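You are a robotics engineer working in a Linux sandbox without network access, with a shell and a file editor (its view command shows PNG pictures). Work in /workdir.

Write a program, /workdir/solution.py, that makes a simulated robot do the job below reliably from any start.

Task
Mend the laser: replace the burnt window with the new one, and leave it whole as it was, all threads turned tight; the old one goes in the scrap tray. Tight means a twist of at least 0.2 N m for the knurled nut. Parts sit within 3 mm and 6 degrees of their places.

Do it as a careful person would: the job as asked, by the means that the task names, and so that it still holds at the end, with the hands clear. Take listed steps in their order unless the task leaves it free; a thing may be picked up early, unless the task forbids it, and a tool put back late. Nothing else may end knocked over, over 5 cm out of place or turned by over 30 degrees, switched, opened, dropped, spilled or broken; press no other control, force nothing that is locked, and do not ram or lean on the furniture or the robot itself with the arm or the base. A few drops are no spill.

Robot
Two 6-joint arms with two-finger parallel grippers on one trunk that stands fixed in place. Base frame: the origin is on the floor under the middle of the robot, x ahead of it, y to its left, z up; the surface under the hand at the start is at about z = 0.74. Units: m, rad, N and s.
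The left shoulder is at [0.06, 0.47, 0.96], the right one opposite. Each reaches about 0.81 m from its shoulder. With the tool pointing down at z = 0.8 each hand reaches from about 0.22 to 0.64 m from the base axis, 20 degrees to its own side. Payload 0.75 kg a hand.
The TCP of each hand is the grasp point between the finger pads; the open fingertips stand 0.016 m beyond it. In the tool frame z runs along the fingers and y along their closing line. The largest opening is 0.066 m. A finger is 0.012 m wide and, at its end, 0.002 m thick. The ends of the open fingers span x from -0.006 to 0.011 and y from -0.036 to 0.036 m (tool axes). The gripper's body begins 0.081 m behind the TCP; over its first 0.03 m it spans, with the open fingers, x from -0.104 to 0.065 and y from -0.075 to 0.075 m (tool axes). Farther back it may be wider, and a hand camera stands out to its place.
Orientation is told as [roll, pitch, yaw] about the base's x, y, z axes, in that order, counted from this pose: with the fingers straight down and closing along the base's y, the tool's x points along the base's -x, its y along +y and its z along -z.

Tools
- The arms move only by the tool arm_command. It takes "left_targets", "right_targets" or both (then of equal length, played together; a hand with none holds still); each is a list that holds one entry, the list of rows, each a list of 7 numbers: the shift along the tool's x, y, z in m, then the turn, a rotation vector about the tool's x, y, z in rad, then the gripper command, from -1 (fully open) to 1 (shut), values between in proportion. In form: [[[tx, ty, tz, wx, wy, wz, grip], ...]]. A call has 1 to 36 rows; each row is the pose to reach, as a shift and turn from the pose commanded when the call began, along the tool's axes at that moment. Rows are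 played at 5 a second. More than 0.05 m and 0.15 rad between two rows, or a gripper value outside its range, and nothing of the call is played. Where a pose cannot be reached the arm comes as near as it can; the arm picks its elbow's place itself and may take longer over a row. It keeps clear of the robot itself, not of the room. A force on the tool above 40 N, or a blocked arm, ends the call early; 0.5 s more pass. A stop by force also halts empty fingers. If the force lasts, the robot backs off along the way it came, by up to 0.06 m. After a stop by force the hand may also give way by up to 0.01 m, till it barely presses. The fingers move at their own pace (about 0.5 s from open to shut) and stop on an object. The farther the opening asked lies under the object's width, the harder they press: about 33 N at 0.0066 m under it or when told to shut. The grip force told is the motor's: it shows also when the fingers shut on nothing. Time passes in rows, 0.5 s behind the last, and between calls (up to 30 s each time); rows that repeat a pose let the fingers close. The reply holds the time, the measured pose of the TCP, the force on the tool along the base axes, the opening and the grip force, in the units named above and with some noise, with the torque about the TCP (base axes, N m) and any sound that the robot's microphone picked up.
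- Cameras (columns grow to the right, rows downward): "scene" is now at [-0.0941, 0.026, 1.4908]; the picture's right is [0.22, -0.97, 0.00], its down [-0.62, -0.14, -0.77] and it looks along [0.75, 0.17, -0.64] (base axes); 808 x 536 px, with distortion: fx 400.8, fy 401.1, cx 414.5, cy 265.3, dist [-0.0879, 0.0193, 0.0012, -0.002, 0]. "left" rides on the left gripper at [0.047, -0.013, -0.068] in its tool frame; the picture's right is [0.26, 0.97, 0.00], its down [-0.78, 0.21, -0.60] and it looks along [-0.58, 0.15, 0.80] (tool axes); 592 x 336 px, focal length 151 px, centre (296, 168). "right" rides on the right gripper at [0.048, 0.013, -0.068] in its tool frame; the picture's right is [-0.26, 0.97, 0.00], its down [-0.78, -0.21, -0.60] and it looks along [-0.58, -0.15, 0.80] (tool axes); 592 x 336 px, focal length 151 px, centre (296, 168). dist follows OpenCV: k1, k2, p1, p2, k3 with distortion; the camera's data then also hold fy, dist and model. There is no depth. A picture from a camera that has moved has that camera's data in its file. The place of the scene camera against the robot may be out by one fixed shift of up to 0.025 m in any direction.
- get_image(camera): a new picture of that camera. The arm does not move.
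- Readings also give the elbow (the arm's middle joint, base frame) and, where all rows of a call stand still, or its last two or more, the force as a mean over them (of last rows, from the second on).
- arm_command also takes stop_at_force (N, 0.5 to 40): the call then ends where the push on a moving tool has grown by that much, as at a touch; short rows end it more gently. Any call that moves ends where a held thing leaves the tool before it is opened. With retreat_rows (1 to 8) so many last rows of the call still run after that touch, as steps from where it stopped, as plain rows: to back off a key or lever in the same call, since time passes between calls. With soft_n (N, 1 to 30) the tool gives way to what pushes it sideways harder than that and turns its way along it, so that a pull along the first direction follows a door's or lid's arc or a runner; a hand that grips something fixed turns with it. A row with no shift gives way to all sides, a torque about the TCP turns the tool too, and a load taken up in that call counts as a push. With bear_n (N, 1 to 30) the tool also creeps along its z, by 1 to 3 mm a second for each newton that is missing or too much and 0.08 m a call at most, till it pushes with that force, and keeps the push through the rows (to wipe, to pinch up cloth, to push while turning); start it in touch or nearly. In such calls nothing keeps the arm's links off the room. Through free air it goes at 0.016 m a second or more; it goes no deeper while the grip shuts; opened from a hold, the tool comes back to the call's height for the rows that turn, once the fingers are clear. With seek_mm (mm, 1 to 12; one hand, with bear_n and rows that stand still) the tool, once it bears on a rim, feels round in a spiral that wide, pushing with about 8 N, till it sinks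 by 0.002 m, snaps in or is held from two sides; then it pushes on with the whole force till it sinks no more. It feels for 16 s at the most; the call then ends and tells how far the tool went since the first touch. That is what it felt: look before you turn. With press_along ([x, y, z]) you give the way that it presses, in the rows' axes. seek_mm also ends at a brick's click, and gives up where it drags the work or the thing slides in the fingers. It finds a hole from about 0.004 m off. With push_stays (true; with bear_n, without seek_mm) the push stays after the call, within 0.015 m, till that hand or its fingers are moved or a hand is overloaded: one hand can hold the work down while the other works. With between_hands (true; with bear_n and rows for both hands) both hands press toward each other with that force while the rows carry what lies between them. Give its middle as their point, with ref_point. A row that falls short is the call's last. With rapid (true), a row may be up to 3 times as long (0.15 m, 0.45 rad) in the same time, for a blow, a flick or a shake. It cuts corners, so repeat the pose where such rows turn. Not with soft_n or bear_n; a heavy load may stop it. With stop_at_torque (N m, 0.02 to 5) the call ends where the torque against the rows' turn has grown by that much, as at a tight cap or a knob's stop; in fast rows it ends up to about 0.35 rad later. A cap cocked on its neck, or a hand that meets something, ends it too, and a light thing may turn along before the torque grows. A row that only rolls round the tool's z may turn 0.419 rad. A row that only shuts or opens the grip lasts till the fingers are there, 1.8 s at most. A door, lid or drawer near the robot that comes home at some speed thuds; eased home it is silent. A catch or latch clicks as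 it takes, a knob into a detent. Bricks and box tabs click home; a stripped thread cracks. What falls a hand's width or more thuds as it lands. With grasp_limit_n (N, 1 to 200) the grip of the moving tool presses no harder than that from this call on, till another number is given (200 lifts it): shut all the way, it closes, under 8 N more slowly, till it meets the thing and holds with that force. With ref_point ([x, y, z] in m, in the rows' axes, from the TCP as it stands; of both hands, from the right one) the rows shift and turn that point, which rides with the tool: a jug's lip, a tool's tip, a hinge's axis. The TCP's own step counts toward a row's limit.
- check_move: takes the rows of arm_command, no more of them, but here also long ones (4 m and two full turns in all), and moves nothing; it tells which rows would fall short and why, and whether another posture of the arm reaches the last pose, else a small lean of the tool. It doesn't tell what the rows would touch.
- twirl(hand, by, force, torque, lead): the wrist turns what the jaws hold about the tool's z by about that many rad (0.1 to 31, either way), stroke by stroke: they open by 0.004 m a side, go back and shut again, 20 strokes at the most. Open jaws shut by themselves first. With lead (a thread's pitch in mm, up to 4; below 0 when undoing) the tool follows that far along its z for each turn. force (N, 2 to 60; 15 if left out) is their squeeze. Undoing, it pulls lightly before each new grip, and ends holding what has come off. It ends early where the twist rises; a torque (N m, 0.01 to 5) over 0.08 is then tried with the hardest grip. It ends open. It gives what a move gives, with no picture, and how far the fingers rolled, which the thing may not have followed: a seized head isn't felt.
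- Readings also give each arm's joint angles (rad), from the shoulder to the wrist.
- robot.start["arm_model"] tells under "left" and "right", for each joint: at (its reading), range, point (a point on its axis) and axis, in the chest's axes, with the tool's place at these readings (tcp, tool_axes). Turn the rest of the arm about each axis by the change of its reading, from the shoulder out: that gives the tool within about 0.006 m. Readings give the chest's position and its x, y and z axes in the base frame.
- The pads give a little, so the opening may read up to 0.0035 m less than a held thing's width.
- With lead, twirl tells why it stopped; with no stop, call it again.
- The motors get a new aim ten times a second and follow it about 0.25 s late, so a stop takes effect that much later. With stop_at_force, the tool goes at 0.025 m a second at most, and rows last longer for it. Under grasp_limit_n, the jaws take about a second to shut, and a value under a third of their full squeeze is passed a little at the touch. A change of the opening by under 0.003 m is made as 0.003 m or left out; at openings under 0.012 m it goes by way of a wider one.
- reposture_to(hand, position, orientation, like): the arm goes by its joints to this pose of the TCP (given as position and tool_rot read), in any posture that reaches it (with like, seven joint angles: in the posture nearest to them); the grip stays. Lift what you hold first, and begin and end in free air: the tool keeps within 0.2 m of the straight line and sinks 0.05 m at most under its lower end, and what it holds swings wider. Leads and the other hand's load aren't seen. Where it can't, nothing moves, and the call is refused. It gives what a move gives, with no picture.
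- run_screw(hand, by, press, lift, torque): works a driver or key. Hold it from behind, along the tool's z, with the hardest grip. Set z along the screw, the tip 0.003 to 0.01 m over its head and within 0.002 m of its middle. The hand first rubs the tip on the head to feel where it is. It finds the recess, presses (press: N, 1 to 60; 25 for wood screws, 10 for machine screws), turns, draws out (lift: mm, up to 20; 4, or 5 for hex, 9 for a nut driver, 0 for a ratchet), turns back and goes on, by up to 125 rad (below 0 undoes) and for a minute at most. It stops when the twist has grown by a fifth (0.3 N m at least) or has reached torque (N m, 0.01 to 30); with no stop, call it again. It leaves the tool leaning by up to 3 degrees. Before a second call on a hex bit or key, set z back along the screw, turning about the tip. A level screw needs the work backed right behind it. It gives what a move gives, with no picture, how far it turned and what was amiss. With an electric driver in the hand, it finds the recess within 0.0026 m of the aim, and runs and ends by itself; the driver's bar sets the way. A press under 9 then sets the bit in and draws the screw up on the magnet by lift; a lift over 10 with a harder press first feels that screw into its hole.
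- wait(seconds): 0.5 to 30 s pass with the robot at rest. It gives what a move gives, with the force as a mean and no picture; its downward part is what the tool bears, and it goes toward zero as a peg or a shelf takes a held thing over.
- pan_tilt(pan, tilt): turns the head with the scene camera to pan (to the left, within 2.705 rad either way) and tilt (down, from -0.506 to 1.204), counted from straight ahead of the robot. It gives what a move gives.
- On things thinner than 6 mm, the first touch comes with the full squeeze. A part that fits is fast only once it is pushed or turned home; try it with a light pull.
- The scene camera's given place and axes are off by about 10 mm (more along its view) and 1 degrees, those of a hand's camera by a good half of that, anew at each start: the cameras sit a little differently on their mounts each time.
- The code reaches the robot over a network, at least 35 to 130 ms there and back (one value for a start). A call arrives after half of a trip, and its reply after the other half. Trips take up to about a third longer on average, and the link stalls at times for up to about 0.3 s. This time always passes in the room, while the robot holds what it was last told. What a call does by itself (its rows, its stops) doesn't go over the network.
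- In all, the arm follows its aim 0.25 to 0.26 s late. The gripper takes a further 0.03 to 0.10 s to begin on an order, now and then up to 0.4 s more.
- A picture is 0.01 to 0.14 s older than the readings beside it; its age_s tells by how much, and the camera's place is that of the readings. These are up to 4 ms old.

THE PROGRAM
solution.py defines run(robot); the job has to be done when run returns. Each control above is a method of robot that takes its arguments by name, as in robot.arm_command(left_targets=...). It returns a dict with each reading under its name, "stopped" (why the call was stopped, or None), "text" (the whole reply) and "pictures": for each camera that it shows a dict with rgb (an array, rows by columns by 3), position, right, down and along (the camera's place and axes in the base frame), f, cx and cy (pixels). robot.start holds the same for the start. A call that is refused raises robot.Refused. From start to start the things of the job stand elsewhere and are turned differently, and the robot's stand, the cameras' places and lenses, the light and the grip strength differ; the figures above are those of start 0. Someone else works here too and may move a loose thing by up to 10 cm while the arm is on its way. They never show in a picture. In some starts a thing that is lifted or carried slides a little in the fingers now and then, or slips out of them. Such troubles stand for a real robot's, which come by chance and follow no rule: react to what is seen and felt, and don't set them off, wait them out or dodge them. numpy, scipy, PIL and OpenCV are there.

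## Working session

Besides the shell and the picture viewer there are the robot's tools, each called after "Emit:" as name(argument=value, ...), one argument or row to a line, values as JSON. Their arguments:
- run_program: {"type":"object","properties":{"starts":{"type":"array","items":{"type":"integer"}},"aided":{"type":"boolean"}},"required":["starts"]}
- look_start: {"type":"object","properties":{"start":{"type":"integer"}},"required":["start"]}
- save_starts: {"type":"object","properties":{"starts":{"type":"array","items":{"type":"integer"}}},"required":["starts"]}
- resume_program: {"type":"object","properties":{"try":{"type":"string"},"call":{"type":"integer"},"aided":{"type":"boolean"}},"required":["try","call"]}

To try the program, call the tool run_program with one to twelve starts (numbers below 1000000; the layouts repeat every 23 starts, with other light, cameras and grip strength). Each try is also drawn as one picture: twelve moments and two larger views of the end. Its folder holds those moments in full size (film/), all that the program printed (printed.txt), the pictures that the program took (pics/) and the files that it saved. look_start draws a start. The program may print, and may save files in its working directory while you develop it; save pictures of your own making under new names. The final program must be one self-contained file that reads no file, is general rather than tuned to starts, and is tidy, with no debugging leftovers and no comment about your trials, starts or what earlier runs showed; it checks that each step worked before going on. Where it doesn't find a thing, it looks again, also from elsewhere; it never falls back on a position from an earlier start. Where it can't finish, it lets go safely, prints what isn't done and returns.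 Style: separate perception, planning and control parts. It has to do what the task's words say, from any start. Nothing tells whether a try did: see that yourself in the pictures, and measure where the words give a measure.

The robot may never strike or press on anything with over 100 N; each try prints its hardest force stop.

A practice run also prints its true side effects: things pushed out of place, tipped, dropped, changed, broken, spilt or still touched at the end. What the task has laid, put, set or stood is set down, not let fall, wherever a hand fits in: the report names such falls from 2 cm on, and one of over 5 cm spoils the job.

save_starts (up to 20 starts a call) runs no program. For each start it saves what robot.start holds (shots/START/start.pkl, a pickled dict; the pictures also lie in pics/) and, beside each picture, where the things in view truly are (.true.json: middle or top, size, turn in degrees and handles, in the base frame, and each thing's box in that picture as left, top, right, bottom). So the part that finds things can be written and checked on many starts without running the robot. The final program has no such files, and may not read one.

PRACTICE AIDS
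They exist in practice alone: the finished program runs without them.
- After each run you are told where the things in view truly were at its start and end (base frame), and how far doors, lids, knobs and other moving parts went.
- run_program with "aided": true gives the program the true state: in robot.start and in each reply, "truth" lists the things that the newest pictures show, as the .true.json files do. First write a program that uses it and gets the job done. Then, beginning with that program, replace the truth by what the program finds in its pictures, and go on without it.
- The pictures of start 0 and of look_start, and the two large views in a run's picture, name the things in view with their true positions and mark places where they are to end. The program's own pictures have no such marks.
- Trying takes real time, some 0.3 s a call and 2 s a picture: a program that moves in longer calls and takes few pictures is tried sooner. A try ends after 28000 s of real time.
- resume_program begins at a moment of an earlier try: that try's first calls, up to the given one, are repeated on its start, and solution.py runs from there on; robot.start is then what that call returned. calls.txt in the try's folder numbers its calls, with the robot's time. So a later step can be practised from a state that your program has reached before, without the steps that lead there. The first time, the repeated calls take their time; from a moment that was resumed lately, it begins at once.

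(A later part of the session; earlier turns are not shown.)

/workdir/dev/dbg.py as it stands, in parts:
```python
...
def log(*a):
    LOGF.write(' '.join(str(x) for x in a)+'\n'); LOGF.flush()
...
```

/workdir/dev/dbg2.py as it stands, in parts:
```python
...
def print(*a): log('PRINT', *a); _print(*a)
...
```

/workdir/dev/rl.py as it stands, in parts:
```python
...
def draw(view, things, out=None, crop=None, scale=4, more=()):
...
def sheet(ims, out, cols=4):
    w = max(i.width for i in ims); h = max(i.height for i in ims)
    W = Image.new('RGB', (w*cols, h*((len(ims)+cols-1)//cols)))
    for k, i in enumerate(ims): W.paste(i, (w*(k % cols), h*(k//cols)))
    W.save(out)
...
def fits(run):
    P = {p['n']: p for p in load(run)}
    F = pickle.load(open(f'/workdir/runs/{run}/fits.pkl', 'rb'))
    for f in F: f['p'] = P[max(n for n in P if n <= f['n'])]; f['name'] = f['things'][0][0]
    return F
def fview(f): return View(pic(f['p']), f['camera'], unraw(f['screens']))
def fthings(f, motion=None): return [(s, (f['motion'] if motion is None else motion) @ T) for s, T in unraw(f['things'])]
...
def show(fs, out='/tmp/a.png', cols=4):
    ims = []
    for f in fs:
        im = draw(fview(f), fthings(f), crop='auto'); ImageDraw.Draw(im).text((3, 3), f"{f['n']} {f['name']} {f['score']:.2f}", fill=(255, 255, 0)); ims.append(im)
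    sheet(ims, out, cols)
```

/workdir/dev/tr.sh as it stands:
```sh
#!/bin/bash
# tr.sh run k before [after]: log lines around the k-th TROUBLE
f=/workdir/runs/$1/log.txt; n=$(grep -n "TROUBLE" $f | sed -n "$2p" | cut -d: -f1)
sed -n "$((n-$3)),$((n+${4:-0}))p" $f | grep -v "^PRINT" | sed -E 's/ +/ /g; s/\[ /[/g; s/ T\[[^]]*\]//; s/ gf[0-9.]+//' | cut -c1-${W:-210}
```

```bash
cd /workdir; for s in 314 315; do echo "=== $s"; grep -n "DROP\|RECOVER\|TROUBLE\|^= inspect\|^= search\|  found\|^= pick\|^= lay" runs/047_start$s/log.txt | sed -E 's/ +/ /g; s/\[ /[/g' | cut -c1-260 | tail -n +10; done; cat dev/rl.py
```

```text
=== 314
360:-- DROP right nut at [414.7 -64.4 971.5]
363:!! TROUBLE in lay: dropped for practice
366:-- RECOVER state10_260
386:= search scrap tray [453.7 289.5 740. ] [0. 0. -0.4] [('scra', [448.0, 280.0, 755.0], -90.0, 0)]
442:= inspect [402. -144. 740.] [0. 0. 0.] -> [411.8 -154.6 752.3] [23.3 -114.2 -115. ] [('knur', [441.0, 156.0, 753.0], 101.0, 0), ('knur', [408.0, -148.0, 753.0], 22.0, 90)]
443:= search right nut [411.8 -154.6 752.3] [23.3 -114.2 -115. ] [('knur', [441.0, 156.0, 753.0], 101.0, 0), ('knur', [408.0, -148.0, 753.0], 22.0, 90)]
455: found [410.4 -155.1 752.9] [22.9 -114.5 -115.2] [('knur', [441.0, 156.0, 753.0], 101.0, 0), ('knur', [408.0, -148.0, 753.0], 22.0, 90)]
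460: found [409.6 -155. 753. ] [22.9 -114.4 -115.2] [('knur', [441.0, 156.0, 753.0], 101.0, 0), ('knur', [408.0, -148.0, 753.0], 22.0, 90)]
471:= pick right done in 15
475:-- DROP right nut at [338.3 -170.2 893. ]
478:!! TROUBLE in lay: dropped for practice
481:-- RECOVER state10_307
489:= search scrap tray [453.6 289.5 740. ] [0. 0. -0.3] [('scra', [448.0, 280.0, 755.0], -90.0, 0)]
538:= inspect [339. -36. 740.] [0. 0. 0.] -> [342.5 -38. 764.7] [-179.9 -0. -0. ] [('knur', [441.0, 156.0, 753.0], 101.0, 0), ('knur', [343.0, -44.0, 753.0], 46.0, 180)]
539:= search right nut [342.5 -38. 764.7] [-179.9 -0. -0. ] [('knur', [441.0, 156.0, 753.0], 101.0, 0), ('knur', [343.0, -44.0, 753.0], 46.0, 180)]
550:= search new window [305.4 -23.7 740. ] [0. 0. -2.8] [('new ', [306.0, -30.0, 746.0], 88.0, 0), ('burn', [443.0, 10.0, 826.0], -90.0, 0)]
557:!! TROUBLE in _find: the right nut is not where it was
560:-- RECOVER state10_338
569:= search scrap tray [453.5 289.5 740. ] [0. 0. -0.4] [('scra', [448.0, 280.0, 755.0], -90.0, 0)]
626:= inspect [339. -36. 740.] [0. 0. 0.] -> [342.4 -38.1 764.6] [180. 0. -0.2] [('knur', [441.0, 156.0, 753.0], 101.0, 0), ('knur', [343.0, -44.0, 753.0], 46.0, 180)]
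627:= search right nut [342.4 -38.1 764.6] [180. 0. -0.2] [('knur', [441.0, 156.0, 753.0], 101.0, 0), ('knur', [343.0, -44.0, 753.0], 46.0, 180)]
638:= search new window [305.4 -23.7 740. ] [0. 0. -2.7] [('new ', [306.0, -30.0, 746.0], 88.0, 0), ('burn', [443.0, 10.0, 826.0], -90.0, 0)]
645:!! TROUBLE in _find: the right nut is not where it was
648:-- RECOVER state10_370
657:= search scrap tray [453.6 289.5 740. ] [0. 0. -0.3] [('scra', [448.0, 280.0, 755.0], -90.0, 0)]
692:= inspect [339. -36. 740.] [0. 0. 0.] -> [342. -38.4 764.5] [-180. -0. -0.6] [('knur', [441.0, 156.0, 753.0], 101.0, 0), ('knur', [343.0, -44.0, 753.0], 46.0, 180)]
693:= search right nut [342. -38.4 764.5] [-180. -0. -0.6] [('knur', [441.0, 156.0, 753.0], 101.0, 0), ('knur', [343.0, -44.0, 753.0], 46.0, 180)]
705:= search new window [305.4 -23.7 740. ] [0. 0. -2.7] [('new ', [306.0, -30.0, 746.0], 88.0, 0), ('burn', [443.0, 10.0, 826.0], -90.0, 0)]
712:!! TROUBLE in _find: the right nut is not where it was
715:-- RECOVER state10_397
724:= search scrap tray [453.5 289.5 740. ] [0. 0. -0.4] [('scra', [448.0, 280.0, 755.0], -90.0, 0)]
781:= inspect [339. -36. 740.] [0. 0. 0.] -> [342.4 -38. 764.5] [-179.8 -0. 0.1] [('knur', [441.0, 156.0, 753.0], 101.0, 0), ('knur', [343.0, -44.0, 753.0], 46.0, 180)]
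782:= search right nut [342.4 -38. 764.5] [-179.8 -0. 0.1] [('knur', [441.0, 156.0, 753.0], 101.0, 0), ('knur', [343.0, -44.0, 753.0], 46.0, 180)]
793:= search new window [305.4 -23.8 740. ] [0. 0. -2.7] [('new ', [306.0, -30.0, 746.0], 88.0, 0), ('burn', [443.0, 10.0, 826.0], -90.0, 0)]
800:!! TROUBLE in _find: the right nut is not where it was
=== 315
229:-- RECOVER state11_158
248:= search scrap tray [442.3 269.4 740. ] [0. 0. -0.6] [('scra', [448.0, 280.0, 755.0], -90.0, 0)]
283:= inspect [357. 111. 740.] [0. 0. 0.] -> [360.1 112.4 765.1] [179.7 -0. -0.8] [('knur', [364.0, 126.0, 753.0], -151.0, 180), ('knur', [443.0, -38.0, 868.0], -90.0, 0)]
284:= search left nut [360.1 112.4 765.1] [179.7 -0. -0.8] [('knur', [364.0, 126.0, 753.0], -151.0, 180), ('knur', [443.0, -38.0, 868.0], -90.0, 0)]
293: found [334.5 102.4 756.5] [179.9 -0.2 -0.9] [('knur', [364.0, 126.0, 753.0], -151.0, 180), ('knur', [443.0, -38.0, 868.0], -90.0, 0)]
295:= pick left done in 6
301:!! TROUBLE in pick: the left arm did not get through
304:-- RECOVER state11_190
313:= search scrap tray [442.2 269.6 740. ] [0. 0. -0.6] [('scra', [448.0, 280.0, 755.0], -90.0, 0)]
340:= inspect [357. 111. 740.] [0. 0. 0.] -> [359.8 111.8 765.2] [179.7 0. 0.2] [('knur', [364.0, 126.0, 753.0], -151.0, 180), ('knur', [443.0, -38.0, 868.0], -90.0, 0)]
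341:= search left nut [359.8 111.8 765.2] [179.7 0. 0.2] [('knur', [364.0, 126.0, 753.0], -151.0, 180), ('knur', [443.0, -38.0, 868.0], -90.0, 0)]
350: found [329.8 101.1 758.7] [179.9 -0. 0.1] [('knur', [364.0, 126.0, 753.0], -151.0, 180), ('knur', [443.0, -38.0, 868.0], -90.0, 0)]
352:= pick left done in 6
364: found [361. 115.2 761.8] [179.8 -0. 0. ] [('knur', [364.0, 126.0, 753.0], -151.0, 180), ('knur', [443.0, -38.0, 868.0], -90.0, 0)]
366:= pick left done in 8
383: found [363.4 114.1 765.1] [179.9 -0. -0.1] [('knur', [364.0, 126.0, 753.0], -151.0, 180), ('knur', [443.0, -38.0, 868.0], -90.0, 0)]
389: found [362.9 113. 766.7] [180. -0. -0.3] [('knur', [364.0, 126.0, 753.0], -151.0, 180), ('knur', [443.0, -38.0, 868.0], -90.0, 0)]
401:= pick left done in 22
404:-- RECOVER state11_241
405:-- DROP left nut at [364.3 111.8 805.6]
408:!! TROUBLE in search: dropped for practice
411:-- RECOVER state11_244
420:= search scrap tray [442.1 269.6 740. ] [0. 0. -0.6] [('scra', [448.0, 280.0, 755.0], -90.0, 0)]
498:= inspect [399. 21. 740.] [0. 0. 0.] -> None [('knur', [383.0, 144.0, 752.0], 75.0, 64), ('knur', [443.0, -38.0, 868.0], -90.0, 0)]
583:= inspect [378. 129. 740.] [0. 0. 0.] -> None [('knur', [383.0, 144.0, 752.0], 75.0, 64), ('knur', [443.0, -38.0, 868.0], -90.0, 0)]
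584:= inspect [477. 69. 740.] [0. 0. 0.] -> None [('knur', [383.0, 144.0, 752.0], 75.0, 64), ('knur', [443.0, -38.0, 868.0], -90.0, 0)]
649:= inspect [480. 30. 740.] [0. 0. 0.] -> None [('knur', [383.0, 144.0, 752.0], 75.0, 64), ('knur', [443.0, -38.0, 868.0], -90.0, 0)]
662:= inspect [477. -78. 740.] [0. 0. 0.] -> None [('knur', [383.0, 144.0, 752.0], 75.0, 64), ('knur', [443.0, -38.0, 868.0], -90.0, 0)]
672:!! TROUBLE in search: the left nut is nowhere to be seen
675:-- RECOVER state11_333
681:= search scrap tray [440.6 263.9 740. ] [0. 0. 1.3] [('scra', [448.0, 280.0, 755.0], -90.0, 0)]
759:= inspect [399. 24. 740.] [0. 0. 0.] -> None [('knur', [383.0, 144.0, 752.0], 75.0, 64), ('knur', [443.0, -38.0, 868.0], -90.0, 0)]
844:= inspect [381. 126. 740.] [0. 0. 0.] -> None [('knur', [383.0, 144.0, 752.0], 75.0, 64), ('knur', [443.0, -38.0, 868.0], -90.0, 0)]
845:= inspect [477. 69. 740.] [0. 0. 0.] -> None [('knur', [383.0, 144.0, 752.0], 75.0, 64), ('knur', [443.0, -38.0, 868.0], -90.0, 0)]
909:= inspect [480. 30. 740.] [0. 0. 0.] -> None [('knur', [383.0, 144.0, 752.0], 75.0, 64), ('knur', [443.0, -38.0, 868.0], -90.0, 0)]
922:= inspect [477. -78. 740.] [0. 0. 0.] -> None [('knur', [383.0, 144.0, 752.0], 75.0, 64), ('knur', [443.0, -38.0, 868.0], -90.0, 0)]
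932:!! TROUBLE in search: the left nut is nowhere to be seen
"""offline replay helpers: exec with the current model"""
import glob, pickle, zlib, base64, json, os
from PIL import Image, ImageDraw
src = ''.join(open(f).read() for f in sorted(glob.glob('/workdir/dev/src/*.py')))
exec(src)
np.set_printoptions(precision=2, suppress=True, linewidth=200)
def load(run):
    P = pickle.load(open(f'/workdir/runs/{run}/pics.pkl', 'rb'))
    files = [f for f in sorted(glob.glob(f'/workdir/runs/{run}/pics/*.png'), key=lambda f: int(os.path.basename(f).split('_')[0])) if not os.path.basename(f).startswith('000')]
    files = files[len(files)-len(P):] if len(files) > len(P) else files
    for p, f in zip(P, files): p['file'] = f
    return P
def pic(p):
    return dict(p['pic'], rgb=np.array(Image.open(p['file']).convert('RGB')))
def state(run, n):
    fs = sorted(glob.glob(f'/workdir/runs/{run}/state*.py'), key=lambda f: int(f.split('_')[-1][:-3]))
    f = [f for f in fs if int(f.split('_')[-1][:-3]) >= n] or fs[-1:]
    d = {}; exec(open(f[0]).read(), d)
    return pickle.loads(zlib.decompress(base64.b64decode(d['STATE'])))
def reading(p):
    s = p['cam']
    return pose(p['read'][s+'_position'], Rotation.from_euler('xyz', p['read'][s+'_tool_rot']).as_matrix() @ TOOL_DOWN)
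def draw(view, things, out=None, crop=None, scale=4, more=()):
    im = Image.fromarray(view.rgb); im = im.resize((im.width*scale, im.height*scale), Image.BICUBIC); d = ImageDraw.Draw(im)
    for th, col in [(things, (0, 255, 0))] + [(m, (255, 0, 0)) for m in more]:
        for x, y in (view.project(view.marks(th)[0]) + 0.5) * scale: d.ellipse((x-1, y-1, x+1, y+1), fill=col)
    if crop == 'auto':
        at = view.project(view.marks(things)[0]); c = (at.min(0)+at.max(0))/2; h = max((at.max(0)-at.min(0)).max()/2+12, 40)
        crop = (*(c-h), *(c+h)); im = im.crop([int(v*scale) for v in crop]).resize((400, 400), Image.BICUBIC)
    elif crop: im = im.crop([v*scale for v in crop])
    if out: im.save(out)
    return im
def sheet(ims, out, cols=4):
    w = max(i.width for i in ims); h = max(i.height for i in ims)
    W = Image.new('RGB', (w*cols, h*((len(ims)+cols-1)//cols)))
    for k, i in enumerate(ims): W.paste(i, (w*(k % cols), h*(k//cols)))
    W.save(out)
def unraw(things):
    out = []
    for sh, T in things:
        if isinstance(sh, str): sh = getattr(globals()[sh], 'shape', globals()[sh])
        else:
            hs = []
            for c, pl in sh:
                h = Hull.__new__(Hull); h.corners, h.planes = c, pl; hs.append(h)
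            sh = hs
        out.append((sh, T))
    return out
def fits(run):
    P = {p['n']: p for p in load(run)}
    F = pickle.load(open(f'/workdir/runs/{run}/fits.pkl', 'rb'))
    for f in F: f['p'] = P[max(n for n in P if n <= f['n'])]; f['name'] = f['things'][0][0]
    return F
def fview(f): return View(pic(f['p']), f['camera'], unraw(f['screens']))
def fthings(f, motion=None): return [(s, (f['motion'] if motion is None else motion) @ T) for s, T in unraw(f['things'])]
def refit(f): return Fit(fview(f), unraw(f['things']), f['pivot'], f['doubt'], f['tries'])
def show(fs, out='/tmp/a.png', cols=4):
    ims = []
    for f in fs:
        im = draw(fview(f), fthings(f), crop='auto'); ImageDraw.Draw(im).text((3, 3), f"{f['n']} {f['name']} {f['score']:.2f}", fill=(255, 255, 0)); ims.append(im)
    sheet(ims, out, cols)
```

```bash
cd /workdir; W=200 dev/tr.sh 047_start314 3 9; W=200 sed -n 285,303p runs/047_start315/log.txt | cut -c1-200; cat > /tmp/a.py <<'E'
exec(open('/workdir/dev/rl.py').read())
F=fits('047_start314'); a=[f for f in F if f['name']=='NUT' and 330<=f['n']<=338]
G=fits('047_start315'); b=[f for f in G if f['name']=='NUT' and 170<=f['n']<=240]
print([(f['n'],f['name'],round(f['score'],2)) for f in a+b])
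show(a+b)
E
python3 /tmp/a.py
```

```text
 fit 0.27 159 [-0. -0.3 1.2] [0.2 1.4 -0.1]
 fit 0.28 153 [-0.2 -0.2 0.5] [0.9 -1.3 -0.1]
= search new window [305.4 -23.7 740. ] [0. 0. -2.8] [('new ', [306.0, -30.0, 746.0], 88.0, 0), ('burn', [443.0, 10.0, 826.0], -90.0, 0)]
#333 t663 arm r 2r [0. 0. 0.] g-0.01 p[295.3 -434.4 1053.3] r[-3.4 -2. 0.7] F[-0.1 0.8 1. ] w33.0 
#334 t667 arm r 19r [3.3 342.6 79.9] g-0.01 p[290.5 -100.4 949.3] r[-4.4 -35.7 -0.9] F[-2.5 -10.9 -2.1] w33.0 
#335 t669 arm r 7r [5.8 52.6 1.1] g-0.01 p[289.6 -47.9 933.4] r[-4.5 -41.3 -0.6] F[0.6 -3.5 -2. ] w33.0 
#336 t673 arm r 13r [81.1 6. 89.5] g-0.01 p[290. -46.1 815.8] r[-4.6 -41.6 -0.5] F[1. 2.1 -0.5] w33.0 
#337 image right
 fit 0.45 96 [-0. 0. 0.] [-14.3 13.6 1.3]
!! TROUBLE in _find: the right nut is not where it was
#178 image scene
#179 t351 arm l 2r [0. 0. 0.] g-0.22  p[359.2 114.2 849.7] r[-4.5  0.  88.8] F[ 3.  -3.4  0.7] T[11. 21.  2.] w40.0 gf0.1  
#180 t354 arm l 9r [  1.6  -1.6 -25.6] g-0.22  p[357.9 114.1 870. ] r[-4.2 -0.4 88.5] F[ 5.  -5.7 -1.5] T[26. 15.  1.] w40.0 gf0.0  
#181 t356 arm l 10r [ -0.7  -5.9 -64.1] g-0.22  p[356.8 114.4 934.8] r[-4.5  0.  88.8] F[ 0.7 -0.1 -3.2] T[-23. -17.   1.] w40.0 gf0.2  
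#182 t361 arm l 21r [ 2.9 69.1 -3.9] g-0.22  p[291.  112.3 938.7] r[ -3.9 -55.8   5.3] F[ 2.1 -4.9 -1.3] T[-10.  10. -21.] w40.0 gf0.0  
#183 t364 arm l 13r [109.7   0.7  72.3] g-0.22  p[289.8 111.8 805.9] r[ -3.4 -55.9   4.8] F[ 0.3  5.3 -0.8] T[-1.  5. -7.] w40.0 gf0.1  
#184 image left
   fit 0.70 97 [-0.1  0.  -0.1] [ 22.8 -15.3  -8.6]
  found [334.5 102.4 756.5] [179.9  -0.2  -0.9] [('knur', [364.0, 126.0, 753.0], -151.0, 180), ('knur', [443.0, -38.0, 868.0], -90.0, 0)]
   fit 0.45 67 [ 1.7  1.7 -1.2] [ 5.7 -0.  -0.6]
= pick left done in 6
#185 t366 arm l 2r [0. 0. 0.] g-0.22  p[289.7 110.8 806.4] r[ -3.8 -55.9   5.1] F[-0.3  4.2 -0.4] T[ -4.  18. -17.] w40.0 gf0.1  
#186 t368 arm l 10r [-21.2   3.5 -12.6] g-0.22  p[290.8 112.1 832. ] r[ -3.5 -56.    5.1] F[ 1.1 -5.8 -1.5] T[-3. 15.  0.] w40.0 gf0.0  
#187 t372 arm l 13r [-87.5  -5.3 -59.9] g-0.22  p[288.8 112.3 936.5] r[ -2.9 -55.9   4.6] F[-1.4  3.7 -3.3] T[-3.  1. -5.] w40.0 gf0.0  
#188 t373 arm l 1r [ 11.6  -8.7 -16.4] g-0.22  p[271.1 105.  933.8] r[ -1.3 -51.7   3.5] F[ 0.3  4.1 -4.7] T[-21.   5. -28.] w40.0 gf0.2  
#189 t375 arm l 14r [104.9   3.6  83.5] g-0.22  p[270.4 102.3 834.9] r[ -2.6 -51.1   4.5] F[-0.7 -1.5  4.3] T[ 13. -10.  21.] w40.0 gf0.0  ["left hand out of reach, approached as far as the arm can: r
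!! TROUBLE in pick: the left arm did not get through
PRINT Could not yet take off the left nut: the left arm did not get through.
#190 t376 arm l 1r [0. 0. 0.] g-0.22  p[270.3 102.4 834.7] r[ -2.5 -51.1   4.4] F[ 0.2 -1.6  4.2] T[ 11. -12.  22.] w40.0 gf0.1  
[(337, 'NUT', np.float64(0.45)), (172, 'NUT', np.float64(0.87)), (172, 'NUT', np.float64(0.63)), (172, 'NUT', 0.0), (172, 'NUT', np.float64(0.55)), (172, 'NUT', np.float64(0.54)), (172, 'NUT', np.float64(0.58)), (172, 'NUT', np.float64(0.57)), (172, 'NUT', np.float64(0.51)), (172, 'NUT', np.float64(0.77)), (172, 'NUT', np.float64(0.55)), (172, 'NUT', np.float64(0.47)), (172, 'NUT', np.float64(0.57)), (184, 'NUT', np.float64(0.7)), (198, 'NUT', np.float64(0.87)), (198, 'NUT', np.float64(0.64)), (198, 'NUT', 0.0), (198, 'NUT', np.float64(0.58)), (210, 'NUT', np.float64(0.64)), (218, 'NUT', np.float64(0.79)), (231, 'NUT', np.float64(0.76)), (233, 'NUT', np.float64(0.77)), (240, 'NUT', np.float64(0.86))]
```

View /tmp/a.png

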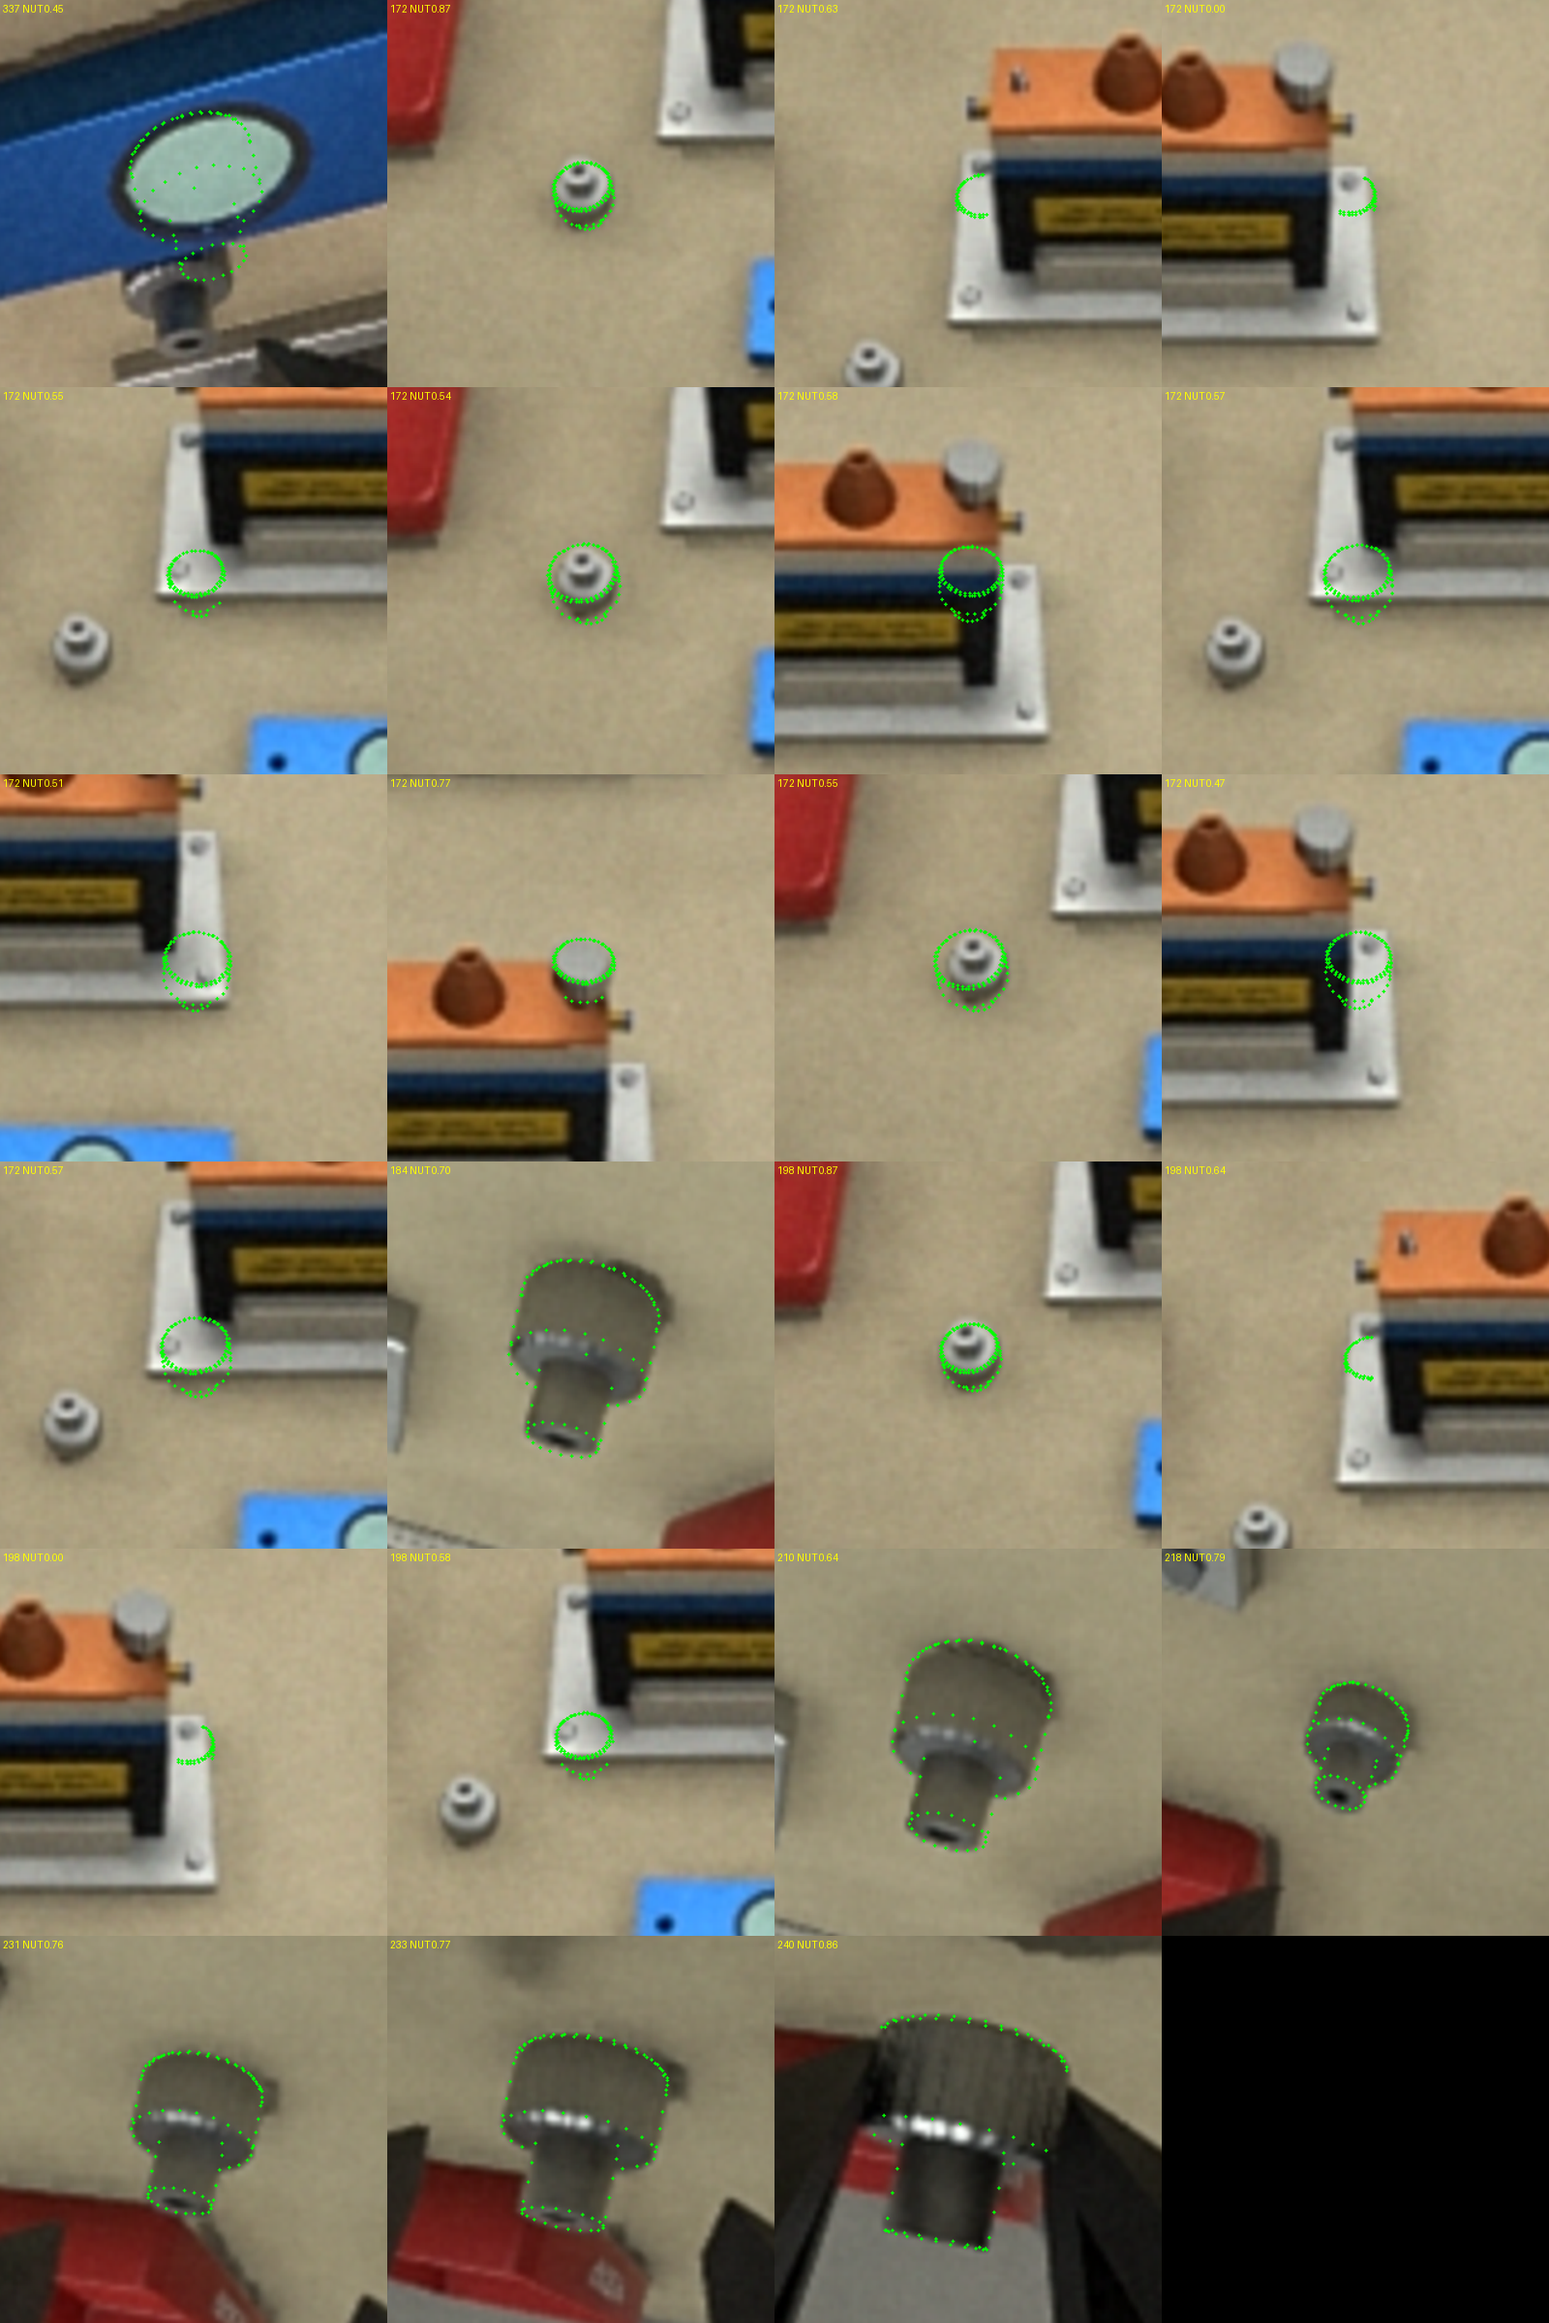

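```bash
cd /workdir; cat > dev/ev.sh <<'E'
#!/bin/bash
# ev.sh RUN [pattern]: the events about a part
grep -n "DROP\|RECOVER\|TROUBLE\|^= inspect\|^= search\|  found\|^= pick\|^= lay\|^== STEP\|  held\|  touch\|  grip\|^= topple\|^= drag" /workdir/runs/$1/log.txt | grep -v "search scrap" | sed -E "s/ +/ /g; s/\[ /[/g; s/\.0([],])/\1/g; s/'[a-z ]{4}', //g; s/, / /g" | cut -c1-${W:-190}
E
chmod +x dev/ev.sh; for s in 316 319; do echo "=== $s"; dev/ev.sh 047_start$s | awk '/DROP/{f=1} f' | grep -v "inspect.*None" | awk '/STEP take off the nozzle/{g=1} /STEP screw the right/{g=0} !g' | head -60; done
```

```text
=== 316
357:-- DROP right nut at [426.7 -52.6 974.9]
360:!! TROUBLE in lay: dropped for practice
363:-- RECOVER state10_255
463:= inspect [417. -93. 740.] [0. 0. 0.] -> [419.8 -90.9 763.7] [-179.6 -0. 0.1] [([379 140 753] 99 0) ([414 -99 753] -122 180)]
464:= search right nut [419.8 -90.9 763.7] [-179.6 -0. 0.1] [([379 140 753] 99 0) ([414 -99 753] -122 180)]
477: found [419.9 -90.7 763.7] [-179.7 -0. 0.1] [([379 140 753] 99 0) ([414 -99 753] -122 180)]
482: found [420.9 -92. 762.5] [-179.6 -0. 0. ] [([379 140 753] 99 0) ([414 -99 753] -122 180)]
494: grip 24.6 [2.6 -1.7 -1.9] 10
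499: held [414.1 -92. 779.1] [-178.2 -0.9 -2.4] in [6.8 -0.4 -4.4] [([379 140 753] 99 0) ([408 -98 770] -121 180)]
500:= pick right done in 22
503:-- RECOVER state10_312
512:-- RECOVER state10_317
518:-- RECOVER state10_319
524:-- RECOVER state10_321
=== 319
290:-- DROP right nut at [423. 84.9 923.2]
293:!! TROUBLE in lay: dropped for practice
296:-- RECOVER state10_207
366:= inspect [429. 87. 855.] [0. 0. 0.] -> [424.8 83.7 854.3] [0. -0.1 -0. ] [([392 258 753] 98 0) ([425 83 868] 56 0)]
367:= search right nut [424.8 83.7 854.3] [0. -0.1 -0. ] [([392 258 753] 98 0) ([425 83 868] 56 0)]
378:= search new window [311.8 -13.3 740. ] [0. 0. -48.7] [([312 -13 746] -138 0) ([443 110 826] -90 0)]
448:= inspect [396. 261. 740.] [0. 0. 0.] -> [392.6 256.9 737.3] [-0.1 0.2 -0. ] [([392 258 753] 98 0) ([425 83 868] 56 0)]
449:= search left nut [392.6 256.9 737.3] [-0.1 0.2 -0. ] [([392 258 753] 98 0) ([425 83 868] 56 0)]
459: found [424.5 83.4 855.9] [0.1 -0.1 0. ] [([392 258 753] 98 0) ([425 83 868] 56 0)]
464: found [425.4 83.6 855.4] [0.2 -0. 0. ] [([392 258 753] 98 0) ([425 83 868] 56 0)]
470: grip 24.5 [0.4 0.5 0.4] 4
474: held [425.5 83.5 870. ] [0.2 0.9 -57.2] in [-0.5 -0.1 27.3] [([392 258 753] 98 0) ([425 83 882] 56 1)]
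475:= pick left done in 14
481:-- DROP right nut at [498.1 250.7 862.1]
484:!! TROUBLE in lay: dropped for practice
487:-- RECOVER state10_273
521:= inspect [507. 252. 740.] [0. 0. 0.] -> [498.6 251.6 738.7] [-0.1 -0. 0. ] [([392 258 753] 98 0) ([500 250 753] 113 0)]
522:= search right nut [498.6 251.6 738.7] [-0.1 -0. 0. ] [([392 258 753] 98 0) ([500 250 753] 113 0)]
552:= inspect [396. 261. 740.] [0. 0. 0.] -> [389.5 258.9 738.2] [-0. 0.1 0. ] [([392 258 753] 98 0) ([500 250 753] 113 0)]
553:= search left nut [389.5 258.9 738.2] [-0. 0.1 0. ] [([392 258 753] 98 0) ([500 250 753] 113 0)]
1108:== STEP screw the right nut tight t=1108 real=874
1115: found [500.4 249.2 737.7] [-0.1 -0.1 0. ] [([443 158 868] 15 0) ([500 250 753] 113 0)]
1120: found [500.3 251. 738. ] [-0.1 -0.1 0. ] [([443 158 868] 15 0) ([500 250 753] 113 0)]
1128: grip 24.4 [-0.4 -0.3 -0.2] 6
1132: held [500.2 251.7 759.3] [0.1 0.2 -28.7] in [0.5 0.4 26.9] [([443 158 868] 15 0) ([500 250 773] 113 0)]
1133:= pick left done in 15
1145: held [444.7 60.4 900.3] [-0.7 -0.9 -46.8] in [0.7 0.3 27. ] [([443 158 868] 15 0) ([445 59 914] 96 2)]
1155: held [443.6 62.3 879.7] [-0. 0.2 -46.8] in [1.2 0.2 26.6] [([443 158 868] 15 0) ([444 62 892] 95 1)]
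1166: held [443.8 61.2 874.4] [-0.8 -0.4 -46.8] in [1.3 0.1 26.5] [([443 158 868] 15 0) ([441 61 887] 94 2)]
1175: touch 4.8 1
1178: held [443.2 61.8 866.3] [-0.7 -0.4 -46.9] in [1.5 0.1 26. ] [([443 158 868] 15 0) ([439 61 879] 94 2)]
1188: touch 5.2 1
1191: held [442.8 61.6 866.4] [-0.9 -0.5 -46.8] in [1.8 -0. 25.8] [([443 158 868] 15 0) ([438 62 879] 94 2)]
1207: touch 6.6 1
1210: held [442.9 62.4 867.3] [-1. -0.5 -46.9] in [1.5 0. 26.1] [([443 158 868] 15 0) ([437 62 880] 94 3)]
1219: touch 5.2 1
1222: held [443.4 63.7 866.3] [-1.1 -0.4 -46.8] in [1.4 0.2 26.1] [([443 158 868] 15 0) ([437 63 879] 94 3)]
1237: touch 4.9 1
1240: held [441.5 62.1 865.8] [-1.4 -0.6 -46.9] in [1.4 0.1 26.2] [([443 158 868] 15 0) ([435 62 879] 94 3)]
1254: touch 4.3 1
1257: held [442.5 61.1 865.3] [-1.4 -0.4 -46.9] in [1.4 0.1 26.2] [([443 158 868] 15 0) ([435 61 879] 94 4)]
1267: touch 4.8 1
1270: held [441.9 63.5 866. ] [-1.4 -0.2 -46.9] in [1.5 0.1 26. ] [([443 158 868] 15 0) ([435 63 879] 94 3)]
1279: touch 5.4 1
1282: held [442.6 60.3 866.4] [-1.9 -0.7 -46.7] in [1.5 0.1 26.1] [([443 158 868] 15 0) ([435 60 879] 94 4)]
1293: touch 5.2 1
1296: held [442.8 63. 866.1] [-1.9 0.2 -46.9] in [1.5 0.1 26.1] [([443 158 868] 15 0) ([436 63 879] 93 3)]
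1301:!! TROUBLE in start_nut: the right nut does not go onto the studs
1304:-- RECOVER state02_698
1311: held [442.7 61.2 898.1] [-1.6 0.2 -46.9] in [1.2 0.2 26.5] [([443 158 868] 15 0) ([435 61 911] 93 4)]
1320: held [442.5 62.1 879.3] [-1.9 0.7 -46.8] in [1.3 0.2 26.6] [([443 158 868] 15 0) ([443 62 892] 93 0)]
1329: held [442.3 62.5 871.3] [-1.5 1.2 -46.7] in [1.5 0.1 26.3] [([443 158 868] 15 0) ([440 62 885] 93 0)]
1338: touch 4.7 1
1341: held [443.3 61.7 865.9] [-1.9 -0.1 -46.9] in [1.8 0.1 26.1] [([443 158 868] 15 0) ([441 62 879] 93 2)]
1351: touch 5.2 1
1354: held [443. 62.2 866.3] [-2.2 -0.1 -46.7] in [1.7 0.1 26. ] [([443 158 868] 15 0) ([440 63 879] 93 2)]
1364: touch 5.1 1
1367: held [443.3 61.5 866.1] [-2.2 -0.1 -46.8] in [1.8 0. 26. ] [([443 158 868] 15 0) ([439 61 879] 93 2)]
1376: touch 5.6 1
1379: held [443.9 62.8 866.7] [-2.1 -0.1 -46.8] in [1.9 0.1 25.9] [([443 158 868] 15 0) ([439 63 879] 93 3)]
```

```bash
cd /workdir; sed -n 1134,1260p runs/047_start319/log.txt | grep -v "^#" | sed -E 's/ +/ /g; s/\[ /[/g' | cut -c1-130; cat > /tmp/a.py <<'E'
exec(open('/workdir/dev/rl.py').read())
F=fits('047_start319'); a=[f for f in F if f['name']=='BODY' and 625<=f['n']<=672]
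print([(f['n'],f['name'],round(f['score'],2)) for f in a])
ims=[]
for f in a[:6]:
    im=draw(fview(f), fthings(f), scale=2); ImageDraw.Draw(im).text((3,3),f"{f['n']} {f['score']:.2f}",fill=(255,255,0)); ims.append(im.crop((200,0,1000,672)))
sheet(ims,'/tmp/a.png',2)
E
python3 /tmp/a.py
```

```text
 settle True 1 [-1.7 1.5 -4.5] [0.7 0.8 0. ] st 0.584
 fit 0.78 80 [-0.1 -0. 0. ] [0. -0.3 -0.1]
 held [444.7 60.4 900.3] [-0.7 -0.9 -46.8] in [0.7 0.3 27. ] [('knur', [443.0, 158.0, 868.0], 15.0, 0), ('knur', [445.0, 59.0, 914
 fit 0.79 586 [-0.7 -0. -0.9] [-0.8 0.4 -0.6]
 sight True twist [2.2 -1.6 1.9] offset [0.9 0.6 -1. ]
 toseat [2.7 -2.1 45.9] tilt 0.6
 fit 0.83 47 [-0. 0. -0.] [0.2 0.2 0. ]
 settle True 1 [-1. -0.1 -1.4] [-0.3 0.1 -0. ] st 0.578
 fit 0.79 78 [-0. 0. -0.] [0.1 -0.5 0.4]
 held [443.6 62.3 879.7] [-0. 0.2 -46.8] in [1.2 0.2 26.6] [('knur', [443.0, 158.0, 868.0], 15.0, 0), ('knur', [444.0, 62.0, 892.0
 fit 0.73 548 [0. -1. -0.4] [-3.2 -0.3 0.5]
 sight True twist [2.2 -0.6 2.3] offset [3.8 0.7 -1.6]
 toseat [3.6 0.1 24.1] tilt 1.1
 settle True 1 [-0.8 0.8 -2.2] [0.6 0.4 0. ] st 0.570
 fit 0.80 78 [-0.1 0. -0. ] [0.1 -0.1 0.2]
 held [443.8 61.2 874.4] [-0.8 -0.4 -46.8] in [1.3 0.1 26.5] [('knur', [443.0, 158.0, 868.0], 15.0, 0), ('knur', [441.0, 61.0, 887
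 fit 0.68 515 [0. -0.4 0.1] [-1.3 0.2 0.1]
 sight True twist [2.2 -0.2 2.1] offset [5.1 0.5 -1.8]
 toseat [2.1 -1.4 19.2] tilt 1.0
 settle True 1 [-0.1 0.7 -1. ] [-0.2 0.3 -0.1] st 0.569
 touch 4.8 1
 fit 0.77 78 [-0.1 0. -0. ] [0.1 -0.1 0.5]
 held [443.2 61.8 866.3] [-0.7 -0.4 -46.9] in [1.5 0.1 26. ] [('knur', [443.0, 158.0, 868.0], 15.0, 0), ('knur', [439.0, 61.0, 879
 fit 0.69 500 [0. -0.4 0.2] [-1. 0.2 -0.1]
 sight True twist [2.1 0.2 1.9] offset [6.1 0.3 -1.7]
 toseat [1.3 -0.8 11.4] tilt 0.9
 settle True 1 [-0.2 -0.2 -0. ] [-0. 0.1 0.1] st 0.565
 touch 5.2 1
 fit 0.78 78 [-0.1 0. -0. ] [0.1 -0.3 0.2]
 held [442.8 61.6 866.4] [-0.9 -0.5 -46.8] in [1.8 -0. 25.8] [('knur', [443.0, 158.0, 868.0], 15.0, 0), ('knur', [438.0, 62.0, 879
 fit 0.68 495 [0. -0.4 0.1] [-0.8 -0.2 -0.1]
 sight True twist [2.1 0.6 1.8] offset [6.9 0.5 -1.5]
 toseat [0.7 -0.6 11.5] tilt 1.0
 settle True 7 [0.3 -0.3 -0.2] [0.2 0.1 0.1] st 0.563
 touch 6.6 1
 fit 0.78 78 [-0.1 -0. 0. ] [-0. 0.3 -0.3]
 held [442.9 62.4 867.3] [-1. -0.5 -46.9] in [1.5 0. 26.1] [('knur', [443.0, 158.0, 868.0], 15.0, 0), ('knur', [437.0, 62.0, 880.0
 fit 0.70 500 [0.1 -0.3 0.1] [-0.9 0.1 -0.1]
 sight True twist [2.1 0.9 1.7] offset [7.8 0.4 -1.4]
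 toseat [0.9 -0.2 12.4] tilt 1.2
 settle True 0 [0.1 0.5 0.2] [0. 0.2 0.1] st 0.562
 touch 5.2 1
 fit 0.76 78 [-0.1 -0. 0. ] [-0.2 0.1 0. ]
 held [443.4 63.7 866.3] [-1.1 -0.4 -46.8] in [1.4 0.2 26.1] [('knur', [443.0, 158.0, 868.0], 15.0, 0), ('knur', [437.0, 63.0, 879
 fit 0.70 500 [0. -0.2 -0.1] [-0.3 -0.1 0.3]
 sight True twist [2. 1.1 1.8] offset [8.1 0.6 -1.8]
 toseat [0.8 1.3 10.9] tilt 1.2
 settle True 6 [0.1 -0.3 -0. ] [0. 0.1 -0.2] st 0.560
 touch 4.9 1
 fit 0.78 80 [-0.2 0. -0. ] [0.1 0. -0.1]
 held [441.5 62.1 865.8] [-1.4 -0.6 -46.9] in [1.4 0.1 26.2] [('knur', [443.0, 158.0, 868.0], 15.0, 0), ('knur', [435.0, 62.0, 879
 fit 0.71 490 [-0. -0.2 0. ] [-0.9 -0. 0.1]
 sight True twist [2.1 1.3 1.8] offset [9. 0.6 -1.9]
 toseat [-0.5 -0.2 10.7] tilt 1.5
 settle True 5 [0.1 -0.3 0.8] [0.4 0.3 -0. ] st 0.559
 touch 4.3 1
 fit 0.80 80 [-0.2 -0. 0. ] [0. -0.1 -0. ]
 held [442.5 61.1 865.3] [-1.4 -0.4 -46.9] in [1.4 0.1 26.2] [('knur', [443.0, 158.0, 868.0], 15.0, 0), ('knur', [435.0, 61.0, 879
 fit 0.71 486 [0.1 -0.1 0. ] [-0. 0.1 -0.4]
 sight True twist [1.9 1.4 1.8] offset [9. 0.5 -1.5]
 toseat [-0.2 -1.5 10.7] tilt 1.6
[(629, 'BODY', np.float64(0.68)), (634, 'BODY', np.float64(0.69)), (640, 'BODY', np.float64(0.68)), (652, 'BODY', np.float64(0.7)), (657, 'BODY', np.float64(0.7)), (668, 'BODY', np.float64(0.71))]
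```

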